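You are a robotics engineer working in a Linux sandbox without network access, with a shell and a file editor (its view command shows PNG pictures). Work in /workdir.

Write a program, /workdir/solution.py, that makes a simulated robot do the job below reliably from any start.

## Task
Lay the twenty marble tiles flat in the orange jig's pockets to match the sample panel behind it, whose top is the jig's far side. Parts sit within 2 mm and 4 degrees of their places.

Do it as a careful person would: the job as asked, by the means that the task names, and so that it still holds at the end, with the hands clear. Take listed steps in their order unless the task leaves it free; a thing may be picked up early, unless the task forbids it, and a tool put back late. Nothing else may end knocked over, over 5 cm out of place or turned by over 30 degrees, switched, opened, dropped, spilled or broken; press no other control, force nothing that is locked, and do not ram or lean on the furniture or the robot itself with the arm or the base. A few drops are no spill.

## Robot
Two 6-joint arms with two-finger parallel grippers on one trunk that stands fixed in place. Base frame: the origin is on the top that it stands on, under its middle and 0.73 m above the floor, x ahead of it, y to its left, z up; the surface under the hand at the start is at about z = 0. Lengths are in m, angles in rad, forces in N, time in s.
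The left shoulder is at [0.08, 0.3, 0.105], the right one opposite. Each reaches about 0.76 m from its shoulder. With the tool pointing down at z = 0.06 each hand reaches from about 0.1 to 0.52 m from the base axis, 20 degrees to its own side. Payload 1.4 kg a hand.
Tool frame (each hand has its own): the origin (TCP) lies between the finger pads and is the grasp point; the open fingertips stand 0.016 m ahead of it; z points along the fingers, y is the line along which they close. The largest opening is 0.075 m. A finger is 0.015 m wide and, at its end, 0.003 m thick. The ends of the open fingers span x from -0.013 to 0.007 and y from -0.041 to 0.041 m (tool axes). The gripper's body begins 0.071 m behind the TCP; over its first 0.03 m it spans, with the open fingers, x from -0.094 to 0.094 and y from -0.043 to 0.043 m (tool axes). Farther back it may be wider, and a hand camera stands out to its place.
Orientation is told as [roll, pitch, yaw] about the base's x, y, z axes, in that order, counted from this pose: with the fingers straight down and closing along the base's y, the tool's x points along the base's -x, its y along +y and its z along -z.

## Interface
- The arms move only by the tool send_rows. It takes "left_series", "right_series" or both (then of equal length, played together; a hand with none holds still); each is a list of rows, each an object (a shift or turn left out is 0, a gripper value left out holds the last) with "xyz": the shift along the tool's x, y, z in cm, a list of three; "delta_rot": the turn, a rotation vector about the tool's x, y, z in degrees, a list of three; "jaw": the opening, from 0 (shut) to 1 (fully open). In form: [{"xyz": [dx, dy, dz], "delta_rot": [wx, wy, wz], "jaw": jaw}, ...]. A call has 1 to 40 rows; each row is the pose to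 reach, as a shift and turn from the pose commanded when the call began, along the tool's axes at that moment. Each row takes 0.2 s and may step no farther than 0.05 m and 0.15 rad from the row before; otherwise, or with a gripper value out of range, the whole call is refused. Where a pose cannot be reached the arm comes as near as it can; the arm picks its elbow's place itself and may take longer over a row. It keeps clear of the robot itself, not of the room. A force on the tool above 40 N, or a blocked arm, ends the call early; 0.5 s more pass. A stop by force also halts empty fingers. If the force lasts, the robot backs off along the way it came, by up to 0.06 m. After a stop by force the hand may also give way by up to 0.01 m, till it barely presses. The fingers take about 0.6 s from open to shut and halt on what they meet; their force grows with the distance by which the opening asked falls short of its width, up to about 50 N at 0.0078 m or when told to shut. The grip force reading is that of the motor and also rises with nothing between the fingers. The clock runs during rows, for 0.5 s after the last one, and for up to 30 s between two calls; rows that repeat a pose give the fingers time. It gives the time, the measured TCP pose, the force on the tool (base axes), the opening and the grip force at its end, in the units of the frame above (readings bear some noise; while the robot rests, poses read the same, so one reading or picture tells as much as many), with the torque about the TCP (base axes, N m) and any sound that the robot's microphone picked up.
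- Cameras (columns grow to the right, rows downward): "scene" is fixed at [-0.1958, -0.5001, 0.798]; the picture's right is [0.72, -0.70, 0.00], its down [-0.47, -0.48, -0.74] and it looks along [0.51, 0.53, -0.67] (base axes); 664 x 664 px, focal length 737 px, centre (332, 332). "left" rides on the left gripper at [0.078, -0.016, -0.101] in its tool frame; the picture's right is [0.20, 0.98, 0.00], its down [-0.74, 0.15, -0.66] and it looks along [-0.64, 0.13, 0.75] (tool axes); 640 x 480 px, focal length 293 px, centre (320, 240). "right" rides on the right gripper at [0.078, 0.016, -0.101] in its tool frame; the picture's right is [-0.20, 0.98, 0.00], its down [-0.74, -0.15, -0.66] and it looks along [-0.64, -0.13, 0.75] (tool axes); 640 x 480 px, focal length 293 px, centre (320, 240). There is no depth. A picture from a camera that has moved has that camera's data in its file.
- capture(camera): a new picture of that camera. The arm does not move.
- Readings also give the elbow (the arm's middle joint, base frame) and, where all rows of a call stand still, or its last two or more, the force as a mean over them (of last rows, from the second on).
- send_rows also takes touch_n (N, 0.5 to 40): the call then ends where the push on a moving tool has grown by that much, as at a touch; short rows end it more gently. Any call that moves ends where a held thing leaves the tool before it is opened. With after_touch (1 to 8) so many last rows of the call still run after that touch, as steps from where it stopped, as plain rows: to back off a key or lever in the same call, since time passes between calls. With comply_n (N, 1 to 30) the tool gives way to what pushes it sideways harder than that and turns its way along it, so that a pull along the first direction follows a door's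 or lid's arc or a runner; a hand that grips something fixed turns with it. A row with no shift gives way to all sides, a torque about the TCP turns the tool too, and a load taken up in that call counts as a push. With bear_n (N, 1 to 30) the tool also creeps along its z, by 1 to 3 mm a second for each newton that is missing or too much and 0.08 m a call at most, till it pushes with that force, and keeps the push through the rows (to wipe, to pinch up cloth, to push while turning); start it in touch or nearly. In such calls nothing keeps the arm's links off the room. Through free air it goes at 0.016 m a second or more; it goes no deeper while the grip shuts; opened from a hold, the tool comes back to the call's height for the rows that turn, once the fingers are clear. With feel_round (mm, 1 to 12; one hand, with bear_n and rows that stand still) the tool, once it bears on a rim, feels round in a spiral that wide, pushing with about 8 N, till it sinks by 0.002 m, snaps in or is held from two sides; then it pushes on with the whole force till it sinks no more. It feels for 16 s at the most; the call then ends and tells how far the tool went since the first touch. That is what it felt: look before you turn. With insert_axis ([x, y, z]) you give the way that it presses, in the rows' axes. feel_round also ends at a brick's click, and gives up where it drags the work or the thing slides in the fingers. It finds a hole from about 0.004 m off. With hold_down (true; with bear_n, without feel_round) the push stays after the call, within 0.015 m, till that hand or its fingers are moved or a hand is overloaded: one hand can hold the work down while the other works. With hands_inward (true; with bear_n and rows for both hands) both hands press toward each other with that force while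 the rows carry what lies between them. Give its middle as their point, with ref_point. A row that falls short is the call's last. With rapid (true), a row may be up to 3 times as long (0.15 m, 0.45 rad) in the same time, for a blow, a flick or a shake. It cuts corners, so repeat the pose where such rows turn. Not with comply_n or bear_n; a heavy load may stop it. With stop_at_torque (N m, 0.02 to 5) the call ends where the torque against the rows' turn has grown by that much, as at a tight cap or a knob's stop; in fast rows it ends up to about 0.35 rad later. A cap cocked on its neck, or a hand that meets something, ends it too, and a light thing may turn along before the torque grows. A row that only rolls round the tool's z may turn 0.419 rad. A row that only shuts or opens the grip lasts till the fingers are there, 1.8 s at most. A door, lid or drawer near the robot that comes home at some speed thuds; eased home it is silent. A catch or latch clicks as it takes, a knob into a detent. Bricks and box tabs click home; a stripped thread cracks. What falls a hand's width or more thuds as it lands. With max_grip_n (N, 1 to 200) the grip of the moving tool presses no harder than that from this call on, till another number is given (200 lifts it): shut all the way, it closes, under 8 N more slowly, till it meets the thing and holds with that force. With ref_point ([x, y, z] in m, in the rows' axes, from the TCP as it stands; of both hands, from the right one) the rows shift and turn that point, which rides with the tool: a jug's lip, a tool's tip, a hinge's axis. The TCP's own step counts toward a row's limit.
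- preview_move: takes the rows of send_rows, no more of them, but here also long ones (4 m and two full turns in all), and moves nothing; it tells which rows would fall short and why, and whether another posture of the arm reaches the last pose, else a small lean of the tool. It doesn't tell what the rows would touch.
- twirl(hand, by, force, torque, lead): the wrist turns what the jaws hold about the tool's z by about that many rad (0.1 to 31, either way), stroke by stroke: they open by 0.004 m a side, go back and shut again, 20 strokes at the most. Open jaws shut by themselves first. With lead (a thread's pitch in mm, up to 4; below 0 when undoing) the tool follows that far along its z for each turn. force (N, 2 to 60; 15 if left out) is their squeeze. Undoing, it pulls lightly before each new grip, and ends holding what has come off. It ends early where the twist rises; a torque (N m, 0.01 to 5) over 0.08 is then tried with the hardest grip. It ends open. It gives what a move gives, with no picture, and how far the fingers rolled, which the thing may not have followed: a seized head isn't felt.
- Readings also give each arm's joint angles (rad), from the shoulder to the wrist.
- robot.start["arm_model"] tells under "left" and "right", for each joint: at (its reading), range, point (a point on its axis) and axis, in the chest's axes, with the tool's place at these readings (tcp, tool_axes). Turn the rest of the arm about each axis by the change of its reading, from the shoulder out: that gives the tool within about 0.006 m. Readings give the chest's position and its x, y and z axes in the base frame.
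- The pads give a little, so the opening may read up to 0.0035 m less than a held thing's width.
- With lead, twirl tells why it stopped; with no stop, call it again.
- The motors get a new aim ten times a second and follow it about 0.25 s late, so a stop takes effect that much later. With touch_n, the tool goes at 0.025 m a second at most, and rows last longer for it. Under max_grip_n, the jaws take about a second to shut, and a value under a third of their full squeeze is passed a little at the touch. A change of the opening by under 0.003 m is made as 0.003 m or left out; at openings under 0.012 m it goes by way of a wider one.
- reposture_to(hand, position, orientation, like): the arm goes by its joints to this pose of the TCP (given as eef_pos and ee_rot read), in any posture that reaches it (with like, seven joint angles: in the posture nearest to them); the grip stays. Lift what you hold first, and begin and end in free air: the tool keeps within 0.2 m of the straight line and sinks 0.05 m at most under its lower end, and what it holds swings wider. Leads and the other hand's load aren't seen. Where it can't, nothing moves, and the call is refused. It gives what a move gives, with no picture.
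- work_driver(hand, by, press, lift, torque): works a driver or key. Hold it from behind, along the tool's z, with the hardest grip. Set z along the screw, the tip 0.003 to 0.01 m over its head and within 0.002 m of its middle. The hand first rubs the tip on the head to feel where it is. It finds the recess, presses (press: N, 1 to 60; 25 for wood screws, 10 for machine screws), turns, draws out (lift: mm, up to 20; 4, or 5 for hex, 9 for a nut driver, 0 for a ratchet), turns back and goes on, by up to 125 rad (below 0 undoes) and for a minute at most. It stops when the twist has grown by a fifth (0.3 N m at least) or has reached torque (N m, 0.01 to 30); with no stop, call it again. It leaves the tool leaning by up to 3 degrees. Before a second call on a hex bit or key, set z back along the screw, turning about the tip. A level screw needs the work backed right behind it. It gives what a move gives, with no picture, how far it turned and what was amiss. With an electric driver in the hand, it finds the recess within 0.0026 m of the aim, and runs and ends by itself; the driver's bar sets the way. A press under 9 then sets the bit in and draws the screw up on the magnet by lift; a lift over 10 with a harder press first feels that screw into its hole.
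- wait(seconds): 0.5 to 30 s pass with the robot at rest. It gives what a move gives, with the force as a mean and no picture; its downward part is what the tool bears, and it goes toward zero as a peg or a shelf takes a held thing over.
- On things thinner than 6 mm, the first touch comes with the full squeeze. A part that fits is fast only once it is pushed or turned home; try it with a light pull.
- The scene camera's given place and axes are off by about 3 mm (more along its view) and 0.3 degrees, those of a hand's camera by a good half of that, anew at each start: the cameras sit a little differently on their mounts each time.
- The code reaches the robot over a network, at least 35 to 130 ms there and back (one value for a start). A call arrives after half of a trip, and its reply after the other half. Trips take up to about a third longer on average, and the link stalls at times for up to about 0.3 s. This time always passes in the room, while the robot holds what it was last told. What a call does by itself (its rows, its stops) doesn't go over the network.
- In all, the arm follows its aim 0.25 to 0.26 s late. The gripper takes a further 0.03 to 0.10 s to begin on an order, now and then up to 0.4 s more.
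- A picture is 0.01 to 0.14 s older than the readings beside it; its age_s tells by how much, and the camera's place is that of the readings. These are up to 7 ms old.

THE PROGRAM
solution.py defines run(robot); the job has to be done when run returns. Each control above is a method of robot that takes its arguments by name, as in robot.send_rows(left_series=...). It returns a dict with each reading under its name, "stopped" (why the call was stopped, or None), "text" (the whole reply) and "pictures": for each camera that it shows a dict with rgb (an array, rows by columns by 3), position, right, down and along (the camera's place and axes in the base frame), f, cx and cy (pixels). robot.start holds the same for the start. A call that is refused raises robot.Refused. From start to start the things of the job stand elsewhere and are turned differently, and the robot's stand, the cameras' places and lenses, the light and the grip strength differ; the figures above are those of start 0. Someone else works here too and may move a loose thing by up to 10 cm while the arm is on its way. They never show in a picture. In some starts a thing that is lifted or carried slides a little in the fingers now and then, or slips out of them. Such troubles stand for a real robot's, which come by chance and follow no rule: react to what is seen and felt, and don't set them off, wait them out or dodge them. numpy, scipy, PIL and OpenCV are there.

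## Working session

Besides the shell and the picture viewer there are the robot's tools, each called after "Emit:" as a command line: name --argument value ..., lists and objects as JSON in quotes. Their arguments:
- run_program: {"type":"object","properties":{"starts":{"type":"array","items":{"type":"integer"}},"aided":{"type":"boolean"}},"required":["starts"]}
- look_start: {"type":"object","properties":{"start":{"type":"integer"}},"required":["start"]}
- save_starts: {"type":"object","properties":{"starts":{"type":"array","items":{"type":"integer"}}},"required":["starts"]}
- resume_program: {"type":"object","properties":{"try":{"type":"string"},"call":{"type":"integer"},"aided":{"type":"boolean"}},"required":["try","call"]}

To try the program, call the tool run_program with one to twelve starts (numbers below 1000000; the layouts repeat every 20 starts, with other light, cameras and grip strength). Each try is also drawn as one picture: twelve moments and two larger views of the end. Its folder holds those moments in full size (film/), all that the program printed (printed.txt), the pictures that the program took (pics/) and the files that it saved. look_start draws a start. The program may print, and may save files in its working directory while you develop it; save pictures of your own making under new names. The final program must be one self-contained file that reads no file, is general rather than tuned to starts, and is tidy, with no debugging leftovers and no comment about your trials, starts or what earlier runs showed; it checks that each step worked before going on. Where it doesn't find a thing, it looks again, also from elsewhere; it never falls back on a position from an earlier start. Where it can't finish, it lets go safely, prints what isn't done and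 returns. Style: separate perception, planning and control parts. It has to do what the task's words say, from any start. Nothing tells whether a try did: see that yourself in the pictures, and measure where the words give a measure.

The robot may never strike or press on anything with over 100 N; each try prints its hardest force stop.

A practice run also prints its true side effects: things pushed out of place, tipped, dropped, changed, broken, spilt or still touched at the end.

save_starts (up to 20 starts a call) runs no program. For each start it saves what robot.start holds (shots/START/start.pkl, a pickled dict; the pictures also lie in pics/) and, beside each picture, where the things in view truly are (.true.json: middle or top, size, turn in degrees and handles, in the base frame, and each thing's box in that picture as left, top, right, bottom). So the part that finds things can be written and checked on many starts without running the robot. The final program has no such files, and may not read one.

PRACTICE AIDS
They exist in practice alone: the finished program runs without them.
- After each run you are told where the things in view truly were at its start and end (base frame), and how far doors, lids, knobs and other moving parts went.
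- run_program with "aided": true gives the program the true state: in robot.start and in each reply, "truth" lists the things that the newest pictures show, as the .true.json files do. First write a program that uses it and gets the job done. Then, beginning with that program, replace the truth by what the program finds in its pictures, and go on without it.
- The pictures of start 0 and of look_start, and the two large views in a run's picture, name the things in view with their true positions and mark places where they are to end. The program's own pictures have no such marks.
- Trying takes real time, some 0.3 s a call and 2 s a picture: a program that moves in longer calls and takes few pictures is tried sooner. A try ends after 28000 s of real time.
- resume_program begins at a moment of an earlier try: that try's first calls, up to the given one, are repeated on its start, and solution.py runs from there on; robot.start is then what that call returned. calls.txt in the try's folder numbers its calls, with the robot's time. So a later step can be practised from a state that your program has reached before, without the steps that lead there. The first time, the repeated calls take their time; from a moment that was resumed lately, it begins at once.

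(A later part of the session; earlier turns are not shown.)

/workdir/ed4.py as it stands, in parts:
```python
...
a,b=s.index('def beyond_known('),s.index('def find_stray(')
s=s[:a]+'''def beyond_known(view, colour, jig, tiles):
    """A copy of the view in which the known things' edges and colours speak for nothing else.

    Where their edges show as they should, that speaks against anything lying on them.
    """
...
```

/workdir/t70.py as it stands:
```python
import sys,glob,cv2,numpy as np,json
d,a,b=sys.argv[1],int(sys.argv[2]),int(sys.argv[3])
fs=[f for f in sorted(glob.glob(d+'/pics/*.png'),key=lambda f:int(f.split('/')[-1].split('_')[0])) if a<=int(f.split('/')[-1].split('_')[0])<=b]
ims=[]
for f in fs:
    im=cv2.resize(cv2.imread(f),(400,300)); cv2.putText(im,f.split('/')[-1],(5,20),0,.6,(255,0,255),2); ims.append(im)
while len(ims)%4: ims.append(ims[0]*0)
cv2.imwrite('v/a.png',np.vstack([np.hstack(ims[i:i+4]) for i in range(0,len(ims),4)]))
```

```bash
cd /workdir; cat parts/b_psearch.py; cat parts/z_dev.py; python t70.py runs/032_start78 455 545
```

```text
# ---- Weighing many poses at once -----------------------------------------------------

STRETCH = 9 * MM
CHANCE_EDGE = 0.3


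@functools.lru_cache
def probes(size):
    """For a box: short stretches of its edges with the two faces that meet there, and spots on its faces with theirs."""
    half, unit = np.array(size) / 2, np.eye(3)
    ticks = [(np.arange(count) + 0.5) / count * 2 - 1 for count in np.round(2 * half / STRETCH)]
    stretches, meeting, spots, normals = [], [], [], []
    for a, b, c in ((0, 1, 2), (1, 2, 0), (2, 0, 1)):
        for first, second, tick in itertools.product((-unit[b], unit[b]), (-unit[c], unit[c]), ticks[a]):
            stretches.append(first + second + np.outer(tick + np.linspace(-0.7, 0.7, 4) / len(ticks[a]), unit[a]))
            meeting.append([first, second])
        for normal, u, v in itertools.product((-unit[a], unit[a]), ticks[b], ticks[c]):
            spots.append(normal + u * unit[b] + v * unit[c])
            normals.append(normal)
    return np.array(stretches) * (half - BEVEL), np.array(meeting), np.array(spots) * half, np.array(normals)


def edge_strength(view, pixels):
    """How plainly an edge runs along each of these rows of pixels, up to about one; also their lengths."""
    along = pixels[:, -1] - pixels[:, 0]
    length = np.linalg.norm(along, axis=1) + 1e-6
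    across, down = (sample(image, pixels).mean(1) for image in view.slopes)
    return np.linalg.norm(across * along[:, 1:] - down * along[:, :1], axis=1) / length, length


def evidence(view, tile, poses, others):
    """How much the picture's edges and colours speak for each of these poses of the tile; zero is neutral.

    Also gives what a perfect match of the parts that show would have scored.
    """
    stretches, meeting, spots, normals = probes(tile.size)
    eyes = apply(inverse(poses), view.eye)
    others = [other for other in others if other.distance(poses[::len(poses) // 40 + 1, :3, 3]).min() < 0.06]

    facing = (np.einsum("gfk,nk->ngf", meeting, eyes) > np.abs(meeting) @ tile.half).any(-1)
    owner, index = np.nonzero(facing)
    points = apply(poses[owner], stretches[index])
    pixels = view.project(points)
    strength, length = edge_strength(view, pixels)
    weight = np.minimum(length / 9, 1) * view.is_clear(pixels).all(1) * ~hidden_by(view, points.mean(1), others)
    score, most = (np.bincount(owner, weight * (value - CHANCE_EDGE), len(poses)) for value in (strength, 1))

    slant = (eyes @ normals.T - np.abs(normals) @ tile.half) / np.linalg.norm(eyes, axis=1, keepdims=True)
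    owner, index = np.nonzero(slant > 0.1)
    points = apply(poses[owner], spots[index][:, None])[:, 0]
    weight = 0.3 * slant[owner, index] * view.shows(points, others)
    likeness = sample(view.colours[tile.colour], view.project(points))
    return score + np.bincount(owner, weight * (2 * likeness - 1), len(poses)), most + np.bincount(owner, weight, len(poses))


def best_pose(merit, poses, covariance, rounds=4):
    """The pose of greatest merit, sought in ever smaller random steps from the best of these poses."""
    rng = np.random.default_rng(0)
    merits = merit(poses)
    for scale in 0.6 ** np.arange(rounds):
        leaders = poses[np.argsort(-merits)[:20]]
        steps = rng.multivariate_normal(np.zeros(6), covariance * scale ** 2, (15, len(leaders)))
        poses = np.concatenate([leaders, nudge(leaders, steps).reshape(-1, 4, 4)])
        merits = merit(poses)
    return poses[merits.argmax()], merits.max()


def poses_round(pose, covariance, count):
    steps = np.random.default_rng(0).multivariate_normal(np.zeros(6), covariance, count)
    return nudge(pose, np.r_[np.zeros((1, 6)), steps])


RELIEF_STEP, RELIEF_SIZE = 0.5 * MM, 721


def resting_poses(size, jig, tiles, places):
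    """How a box of this size comes to lie on the bench, the jig and these tiles, when let down at each (x, y, yaw)."""
    middle = places[:, :2].mean(0)

    def cells(points):
        return np.round((points[..., :2] - middle) / RELIEF_STEP + RELIEF_SIZE // 2).astype(np.int32)

    relief = np.zeros((RELIEF_SIZE, RELIEF_SIZE), np.float32)
    cv2.fillConvexPoly(relief, cells(apply(jig, np.insert(PLATE, 2, 0, axis=1))), FLOOR)
    for ends in apply(jig, RIBS.reshape(-1, 3)).reshape(-1, 2, 3):
        cv2.line(relief, *map(tuple, cells(ends).tolist()), RIB_TOP, 1, cv2.LINE_4)
    for tile in sorted(tiles, key=lambda tile: tile.pose[2, 3]):
        cv2.fillConvexPoly(relief, cv2.convexHull(cells(tile.corners())), tile.corners()[:, 2].max())

    corners = np.array([(1, 1), (-1, 1), (-1, -1), (1, -1), (1, 1)]) * size[:2] / 2
    rim = np.concatenate([np.linspace(a, b, int(np.linalg.norm(b - a) / (0.8 * RELIEF_STEP)))
                          for a, b in zip(corners, corners[1:])])
    level = make_pose(turn_z(places[:, 2]), np.insert(places[:, :2], 2, 0, axis=1))
    under = np.clip(cells(apply(level, np.insert(rim, 2, 0, axis=1))), 0, RELIEF_SIZE - 1)
    runs = len(rim) // 5
    heights = relief[under[..., 1], under[..., 0]][:, :5 * runs].reshape(-1, runs, 5).max(2)
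    rim = np.float32(rim[2:5 * runs:5])

    slopes = np.zeros((len(places), 2), np.float32)
    steps = np.float32(list(itertools.product((0, -1, 1, -2, 2), repeat=2)))
    for stride in 0.25 * 0.5 ** np.arange(6, dtype=np.float32):
        lifts = ((heights - slopes @ rim.T)[:, None] - stride * steps @ rim.T).max(2)
        slopes += stride * steps[lifts.argmin(1)]
    tilts = turn(np.c_[np.arctan(slopes[:, 1]), -np.arctan(slopes[:, 0]), np.zeros(len(slopes))])
    return level @ make_pose(tilts, lifts.min(1)[:, None] * [0, 0, 1]) @ make_pose(position=(0, 0, size[2] / 2))


@functools.lru_cache
def ways_to_lie(size):
    """Poses, from its proper one, that a tile can have in or on its pocket; also which of them are seated."""
    pocket = next(pocket for pocket in POCKETS if pocket[2:] == ((2, 1) if size == LONG else (1, 1)))
    proper = pocket_pose(np.eye(4), pocket)
    shifts = np.array([-3.5, -2.5, -1.7, -0.8, -0.4, 0, 0.4, 0.8, 1.7, 2.5, 3.5]) * MM
    yaws = np.array([-6, -3, -1.2, 0, 1.2, 3, 6]) * DEG
    places = np.array(list(itertools.product(shifts, shifts, yaws))) + [*proper[:2, 3], 0]
    poses = inverse(proper) @ resting_poses(size, np.eye(4), [], places)
    return poses, poses[:, 2, 3] < 0.5 * MM


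def place_loose(view, guesses, others):
    """The tile near these guesses at it that the picture speaks for most.

    From afar, glare can make one colour look like another, so a close view has the last word on it.
    """
    tile, covariance = guesses[0], flat_spread(3 * MM, 3 * DEG)
    starts = np.concatenate([poses_round(guess.pose, covariance, 150) for guess in guesses])
    pose, _ = best_pose(lambda poses: evidence(view, tile, poses, others)[0], starts, covariance / 9, 3)
    is_close = np.linalg.norm(pose[:3, 3] - view.eye) < 0.19
    colours = [tile.colour] + [colour for colour, size in TILE_SIZES.items() if is_close and size == tile.size]
    return max((Tile(colour, pose, covariance) for colour in colours), key=lambda rival: match_of([view], rival, others))


def place_held(view, held, slide):
    """Moves a held tile to where the picture has it; its prior goes along if it has plainly slid."""
    expected, covariance = held.prior

    def surprise(poses):
        steps = difference(poses, expected)
        return [0.5 * np.sum(steps @ np.linalg.inv(matrix) * steps, axis=-1) for matrix in (covariance, slide)]

    def merit(poses):
        stayed, slid = surprise(poses)
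        return evidence(view, held, poses, [])[0] - 0.5 * np.minimum(stayed, 5 + slid)

    starts = np.r_[poses_round(expected, covariance, 400), poses_round(expected, slide, 1200)]
    held.pose, _ = best_pose(merit, starts, covariance / 2)
    stayed, slid = surprise(held.pose)
    if stayed > 5 + slid:
        held.prior = held.pose, covariance


def match_of(views, tile, others):
    """The share of a perfect match that the tile's pose gets in these views."""
    score, most = np.sum([evidence(view, tile, tile.pose[None], others) for view in views], axis=0)[:, 0]
    return score / max(most, 3)


def beyond_known(view, colour, jig, tiles):
    """A copy of the view in which the known things' edges and colours speak for nothing else.

    Where their edges show as they should, that speaks against anything lying on them.
    """
    lines, borne_out, alike = np.zeros((3, *view.clear.shape), np.float32)

    def draw(stretches):
        pixels = view.project(stretches)
        pixels = pixels[view.is_clear(pixels).all(1)]
        strengths = [edge_strength(view, pixels + shift)[0] for shift in itertools.product((-1.2, 0, 1.2), repeat=2)]
        for ends, strength in zip(np.round(pixels[:, ::3]).astype(int).tolist(), ramp(np.max(strengths, axis=0), 0.35, 0.75)):
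            cv2.line(lines, *ends, 1)
            cv2.line(borne_out, *ends, float(strength) - 0.5)

    ribs = np.linspace(RIBS[:, 0], RIBS[:, 1], 14, axis=1)[:, 1:-1]
    draw(apply(jig, ribs.reshape(-1, 4, 3)))
    for tile in sorted(tiles, key=lambda tile: -tile.distance(view.eye)):
        stretches, meeting, _, _ = probes(tile.size)
        outline = silhouette(view, tile)
        lines[outline], borne_out[outline], alike[outline] = 0, 0, tile.colour == colour
        draw(apply(tile.pose, stretches[(meeting @ apply(inverse(tile.pose), view.eye) > np.abs(meeting) @ tile.half).any(-1)]))
    rest = copy.copy(view)
    rest.slopes = [image * (1 - 0.6 * cv2.dilate(lines, np.ones((5, 5))))[..., None] for image in view.slopes]
    rest.colours = {colour: np.minimum(view.colours[colour], 1 - 0.5 * cv2.dilate(alike, np.ones((3, 3))))
                    - 10 * cv2.GaussianBlur(borne_out, (0, 0), 4)}
    return rest


def find_stray(views, colour, spot, reach, jig, others):
    """The tile of this colour near the spot, however it lies or stands, apart from the others; or None."""
    views = [beyond_known(view, colour, jig, others) for view in views]
    ticks = np.arange(-reach, reach, 1.8 * MM)
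    middles = spot[:2] + np.array([offset for offset in itertools.product(ticks, ticks) if np.hypot(*offset) < reach])
    patch = np.array(list(itertools.product((-7 * MM, 0, 7 * MM), (-7 * MM, 0, 7 * MM), [0])))
    likely = np.zeros(len(middles))
    for height in np.arange(12, 46, 4) * MM:
        pixels = [view.project(np.insert(middles, 2, height, axis=1)[:, None] + patch) for view in views]
        clear = np.array([view.is_clear(spots) for view, spots in zip(views, pixels)])
        alike = np.array([sample(view.colours[colour], spots) for view, spots in zip(views, pixels)])
        likely = np.maximum(likely, np.sum(alike * clear, axis=(0, 2)) / np.maximum(clear.sum((0, 2)), 12))
    middles = middles[np.argsort(-likely)[:min(np.sum(likely > 0.4), 500)]]
    if len(middles) == 0:
        return None
    length, width, thickness = TILE_SIZES[colour]
    found = []
    for size in {(length, width, thickness), (length, thickness, width), (width, thickness, length)}:
        tile = Tile(colour, np.eye(4), None, size)

        def merit(poses):
            return sum(evidence(view, tile, poses, others)[0] for view in views)

        starts = []
        for yaw in np.arange(0, tile.symmetry, 5 * DEG):
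            poses = resting_poses(size, jig, others, np.insert(middles, 2, yaw, axis=1))
            starts.append(poses[np.argsort(-merit(poses))[:10]])
        pose, score = best_pose(merit, np.concatenate(starts), spread(*[1.2 * MM] * 3, 3 * DEG, 3 * DEG, 2 * DEG), 6)
        found.append((score, tile.moved_to(pose, None)))
    tile = max(found, key=lambda entry: entry[0])[1]
    tile.match = match_of(views, tile, others)
    return tile


# ---- development only
import pickle, time as _time, traceback
class Recorder:
    def __init__(self, robot):
        self._r = robot; self.start = robot.start; self.Refused = robot.Refused; self.log = []; self.n = 0; self.truth = None; self.t = 0
    def __getattr__(self, name):
        f = getattr(self._r, name)
        def call(**kw):
            self.n += 1
            try: r = f(**kw)
            except self.Refused as e:
                self.log.append((name, kw, ('refused', str(e)))); raise
            k = dict(r); k.pop('text', None) if name != 'preview_move' and not r.get('stopped') else 0
            if 'truth' in r: self.truth = r['truth']
            if 'time' in r: self.t = r['time']
            if r.get('pictures'): k['pictures'] = {c: {a: b for a, b in p.items() if a != 'rgb'} for c, p in r['pictures'].items()}
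            self.log.append((name, kw, k)); return r
        return call
np.set_printoptions(precision=2, suppress=True, linewidth=200)
_D = dict(states={}, rec=None, lays=0, picks=0)
def _say(*a): print(f"[{_D['rec'].n} {_D['rec'].t:.0f}s]", *a, flush=True)
def _u(step): return np.round(np.r_[step[:3] / MM, step[3:] / DEG], 1).tolist()
def _pk(t): return (t.colour, t.pose.copy(), t.prior, t.support, t.seen, t.size)
def _wrap(cls, name, before=None, after=None):
    f = getattr(cls, name)
    def g(self, *a, **k):
        c = before(self, *a, **k) if before else None
        r = f(self, *a, **k)
        if after: after(self, c, r, *a, **k)
        return r
    setattr(cls, name, g)
def _study_before(b, view, held=None, *a, **k):
    H = _D['job'].hands[_D['job'].active]
    _D['states'][_D['rec'].n] = dict(prior=view.prior, jig=b.jig, loose=[_pk(t) for t in b.loose], laid={p: _pk(t) for p, t in b.laid.items()},
        held=_pk(H.load_in_world()) if held else None, hands={s: dict(mount=h.mount, opening=h.opening, pose=h.pose) for s, h in _D['job'].hands.items()}, pattern=b.pattern)
def _study_after(b, c, r, view, held=None, *a, **k):
    s = _D['states'][_D['rec'].n]; s['pose'] = view.pose
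    _say('   look inn', _u(difference(view.pose, view.prior[0])), 'jig %d/%.2f' % pooled_support([view] + list(b.laid.values())),
         'meas', None if r is None else len(r), 'loose', len(b.loose),
         (f'held {held.support:.2f}/{held.match:.2f} ' + str(_u(difference(view.prior[0] @ inverse(view.pose) @ held.pose, s['held'][1])))
          + (' SLID' if not np.allclose(held.prior[0], s['held'][1]) else '')) if held else '')
_wrap(Bench, 'study', _study_before, _study_after)
def _doubts(b): return ' '.join('%d:%+.1f%s' % (POCKETS.index(p), t.seating, 'M' if t.is_missing else '') for p, t in b.laid.items() if t.seating < PLAIN_SEATING or t.is_missing)
_wrap(Bench, 'weigh_laid', None, lambda b, c, r, *a: _doubts(b) and _say('     doubt', _doubts(b)))
def _tile(t): return '%s %s %s yaw %d tilt %d' % (t.colour, np.round(np.array(t.size) / MM).astype(int).tolist(), t.pose[:3, 3].round(3).tolist(), round(yaw_of(t.pose) / DEG), round(np.arccos(min(t.pose[2, 2], 1)) / DEG))
_wrap(Job, 'pick', lambda j, m: _say('PICK', m.side, _tile(m.tile), 'w', round(grip_width(m.tile, m.grasp) / MM),
      'tilt', round(np.arccos(min(1, -m.grasp[2, 2])) / DEG), 'rim', m.by_rim, 'pocket', POCKETS.index(m.pocket)))
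_wrap(Job, 'lay', lambda j, h, *a: _say('LAY', POCKETS.index(j.move.pocket)), lambda j, c, r, h, *a: _say('  laid', len(j.bench.laid), 'seating %.1f' % j.bench.laid[j.move.pocket].seating, _u(difference(j.bench.laid[j.move.pocket].likeliest, j.bench.laid[j.move.pocket].pose))))
_wrap(Job, 'put_down', None, lambda j, c, r, h: _say('PUT', _tile((j.fallen or j.bench.loose)[-1])))
_wrap(Job, 'drag', lambda j, d: _say('DRAG', d.side, _tile(d.tile), d.shift, 'tilt', round(np.arccos(min(1, -d.rake[2, 2])) / DEG), 'tip', (apply(d.rake, [0, 0, TIP])[:2] / MM).round()))
_wrap(Job, 'rescue', lambda j, m: _say('RESCUE', m.side, _tile(m.tile), 'w', round(grip_width(m.tile, m.grasp) / MM), 'tip', (apply(m.tile.pose @ m.grasp, [0, 0, TIP]) / MM).round().tolist(), 'tilt', round(np.arccos(min(1, -(m.tile.pose @ m.grasp)[2, 2])) / DEG)))
_wrap(Job, 'nip_home', lambda j, t: _say('NIP', t.nips, _tile(t), '%.1f' % t.seating, _u(difference(t.likeliest, t.pose))), lambda j, c, r, t: _say('  nipped %.1f' % t.seating, t.nips, _u(difference(t.likeliest, t.pose))))
_wrap(Job, 'hunt', lambda j, t, r: _say('HUNT', _tile(t), r), lambda j, c, r, *a: _say('  hunted', r))
_wrap(Job, 'inspect', lambda j: _say('INSPECT'), lambda j, c, r: _say('  inspected', ' '.join('%.0f' % j.bench.laid[p].seating for p in POCKETS)))
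_wrap(Job, 'ease_in', lambda j, h, p: _say('  ease from', _u(difference(h.pose @ h.load.pose, p))), lambda j, c, r, h, p: _say('  eased', r, _u(difference(h.pose @ h.load.pose, p))))
_wrap(Job, 'looks_round', lambda j: _say('SEARCH', [_tile(t) for t in j.bench.loose]))
_wrap(Job, 'survey', None, lambda j, c, r: _say('SURVEYED', j.bench.jig[:2, 3].round(4), round(yaw_of(j.bench.jig) / DEG, 2), ''.join(c[0] for c in j.bench.pattern.values()), len(j.bench.loose)))
_wrap(Job, 'anchor_world', lambda j: _say('ANCHOR', j.bench.jig[:2, 3].round(4), [(h.calibration.base_shift / MM).round(1) for h in j.hands.values()]))
_wrap(Job, '__init__', lambda j, r: _D.update(job=j))
_wrap(Hand, 'check_mount', None, lambda h, c, r, p: h.mount_quality < 9 and _say('   mount', h.side, round(h.mount_quality, 2), _u(difference(h.mount, h.stated_mount))))
_wrap(Calibration, 'learn', lambda c, m, v: _say('   align inn', _u(difference(v.pose, v.prior[0])), v.seen, round(v.support, 2)) if _D['rec'].n not in _D['states'] else 0)
_wrap(Setback, '__init__', lambda s, *a: _say('SETBACK', *a))
_find_stray = find_stray
def find_stray(views, *a):
    t0 = _time.process_time(); t = _find_stray(views, *a); _say('   stray', len(views), t and (_tile(t), round(t.match, 2)), 'cpu %.1f' % (_time.process_time() - t0)); return t
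class _Cap(Exception): pass
def _cap(j):
    if _D['rec'].t > _D.get('cap', 1700): _say('CAP'); j.setbacks = 999
_wrap(Job, 'step', None, lambda j, c, r: _cap(j))
_run = run
def run(robot):
    rec = _D['rec'] = Recorder(robot); t0 = _time.process_time()
    try: _run(rec)
    except Exception: traceback.print_exc(); print(traceback.format_exc())
    finally:
        _say('END cpu', round(_time.process_time() - t0))
        pickle.dump(dict(start=rec.start, log=rec.log, states=_D['states']), open('log.pkl', 'wb'))
```

View /workdir/v/a.png

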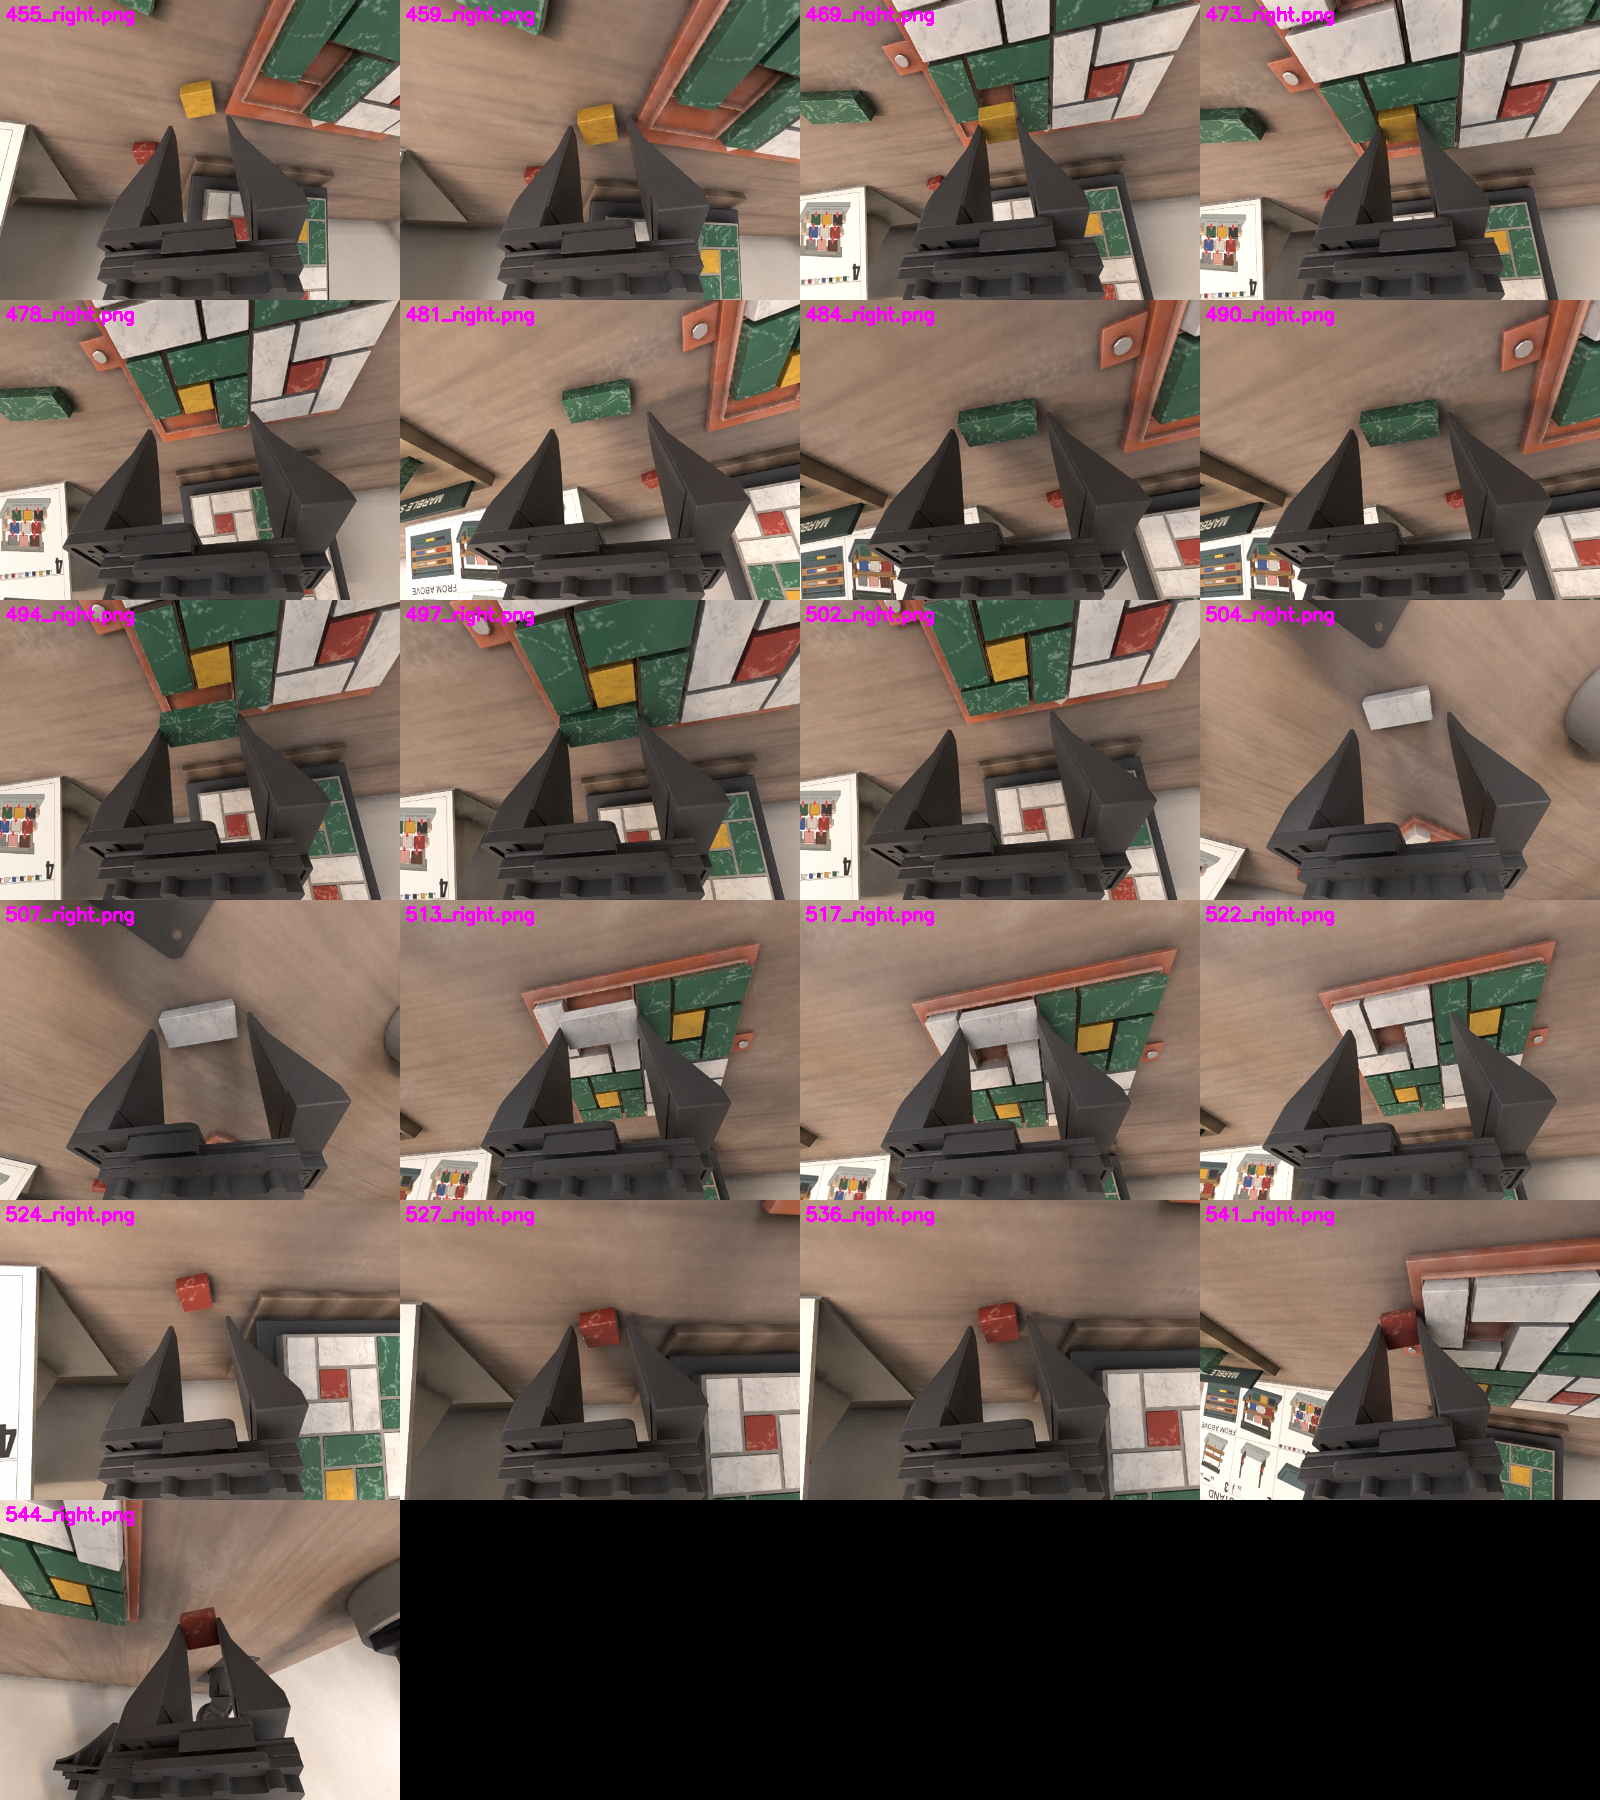

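```bash
cd /workdir; grep -n "def align_with_jig" -A28 parts/b_qjig.py; grep -n "def over_jig" -B2 -A8 parts/a_head.py; grep -n "PLATE\b\|^POCKETS\|^RIBS\|^LONG\|^TILE_SIZES" parts/a_head.py; grep -n "def pocket_pose" -A8 parts/a_head.py
```

```text
88:def align_with_jig(view, jig):
89-    """Moves a camera whose pose is only roughly known to where the jig's ribs fit; False if they never do."""
90-    expected, covariance = view.prior
91-    starts = np.random.default_rng(0).multivariate_normal(np.zeros(6), covariance / 2, 15)
92-    for step in [np.zeros(6), *starts]:
93-        view.pose = nudge(expected, step)
94-        found = match_jig(view, jig[:2, 3], 0.07, yaw_of(jig) + np.arange(-9, 10, 3) * DEG)
95-        if found is not None:
96-            view.pose = jig @ inverse(found) @ view.pose
97-            fit(view, (14, 10, 6, 3, 1.5), jig)
98-            if view.support > 0.8 and view.seen > 80:
99-                return True
100-    view.pose, view.covariance = view.prior
101-    return False
196-
197-
198:def over_jig(jig, xy, margin=0.0):
199-    local = (xy - jig[:2, 3]) @ jig[:2, :2]
200-    return np.all((local > PLATE.min(0) - margin) & (local < PLATE.max(0) + margin), axis=-1)
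201-
202-
203-def jig_boxes(jig):
204-    """The bench, the jig's plate and the block that its ribs enclose."""
205-    return [Box.between(jig, (-2, -2, -0.05), (2, 2, 0)), Box.between(jig, (*PLATE.min(0), -0.05), (*PLATE.max(0), FLOOR)),
206-            Box.between(jig, RIBS.min((0, 1)) * [1, 1, 0], RIBS.max((0, 1)))]
121:LONG = (57 * MM, 27 * MM, TILE_HEIGHT)
123:TILE_SIZES = {"white": LONG, "green": LONG, "red": SQUARE, "yellow": SQUARE}
128:PLATE = np.array([[-100, -100], [110, -100], [110, 100], [-100, 100]]) * MM
132:POCKETS = [(r + top, c + left, h, w) for top in (0, 3) for left in (0, 3) for r, c, h, w in PINWHEEL]
194:RIBS = rib_segments()
200:    return np.all((local > PLATE.min(0) - margin) & (local < PLATE.max(0) + margin), axis=-1)
205:    return [Box.between(jig, (-2, -2, -0.05), (2, 2, 0)), Box.between(jig, (*PLATE.min(0), -0.05), (*PLATE.max(0), FLOOR)),
175:def pocket_pose(jig, pocket):
176-    """The pose of a tile that lies in this pocket."""
177-    row, column, rows, columns = pocket
178-    middle = [(3 - row - rows / 2) * PITCH, (3 - column - columns / 2) * PITCH, FLOOR + TILE_HEIGHT / 2]
179-    return jig @ make_pose(turn_z(np.pi / 2 if columns > rows else 0), middle)
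180-
181-
182-def rib_segments():
183-    """The middle lines of the ribs' tops in the jig's frame, cell by cell."""
```

```bash
cd /workdir; python - <<'E'
import cv2,numpy as np
d='runs/032_start78/pics/'
ims=[cv2.imread(d+n) for n in ('522_right.png','536_right.png','541_right.png','544_right.png','552_left.png')]
s=cv2.imread(d+'555_scene.png'); s=cv2.resize(s[180:420,180:500],(640,480),interpolation=cv2.INTER_CUBIC); ims.append(s)
cv2.imwrite('v/a.png',np.vstack([np.hstack(ims[:3]),np.hstack(ims[3:])]))
E
for n in 522_right 524_right 536_right 541_right 544_right; do cat runs/032_start78/pics/$n.json; echo; done; awk '$2>715 && $2<800' runs/032_start78/calls.txt | awk '{printf "%s:%s:%s ", $1,$2,substr($4,1,1)}'; ls runs/032_start78/film
```

```text
{"position": [0.2045, 0.0354, 0.1688], "right": [0.239, 0.9703, -0.0379], "down": [0.7604, -0.1626, 0.6288], "along": [0.6039, -0.179, -0.7767], "f": 292.7, "cx": 320.0, "cy": 240.0, "age_s": 0.114}
{"position": [0.4326, -0.1303, 0.1365], "right": [-0.0203, 0.9989, 0.0416], "down": [0.5839, -0.022, 0.8116], "along": [0.8116, 0.0407, -0.5828], "f": 292.7, "cx": 320.0, "cy": 240.0, "age_s": 0.12}
{"position": [0.4374, -0.1299, 0.1051], "right": [-0.0131, 0.9993, 0.0359], "down": [0.5957, -0.021, 0.8029], "along": [0.8032, 0.0319, -0.5949], "f": 292.7, "cx": 320.0, "cy": 240.0, "age_s": 0.123}
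{"position": [0.2031, -0.0048, 0.1311], "right": [0.2326, 0.9611, -0.1493], "down": [0.5661, -0.009, 0.8243], "along": [0.7908, -0.2762, -0.5462], "f": 292.7, "cx": 320.0, "cy": 240.0, "age_s": 0.125}
{"position": [0.2335, -0.0704, 0.1375], "right": [-0.9592, -0.2826, 0.0091], "down": [-0.1228, 0.4454, 0.8869], "along": [-0.2547, 0.8496, -0.4619], "f": 292.7, "cx": 320.0, "cy": 240.0, "age_s": 0.122}
457:718.7:s 458:718.7:c 459:720.0:s 460:721.7:s 461:721.8:c 462:722.9:s 463:724.5:s 464:726.5:s 465:729.3:s 466:729.4:c 467:731.1:s 468:731.9:s 469:732.9:s 470:733.0:c 471:737.7:s 472:739.0:s 473:740.6:s 474:741.6:s 475:741.7:c 476:745.6:s 477:745.7:c 478:747.8:s 479:749.4:s 480:749.5:c 481:750.7:s 482:751.5:s 483:753.2:s 484:754.2:s 485:755.0:s 486:755.8:s 487:756.7:s 488:757.5:s 489:757.6:c 490:760.0:s 491:762.0:s 492:765.0:s 493:765.1:c 494:770.7:s 495:775.8:s 496:775.9:c 497:779.3:s 498:780.1:s 499:782.0:s 500:783.0:s 501:784.8:s 502:792.5:s 503:799.4:s 504:799.5:c 00_0s.png
01_44s.png
02_99s.png
03_144s.png
04_214s.png
05_337s.png
06_467s.png
07_724s.png
08_808s.png
09_959s.png
10_1054s.png
11_1159s.png
```

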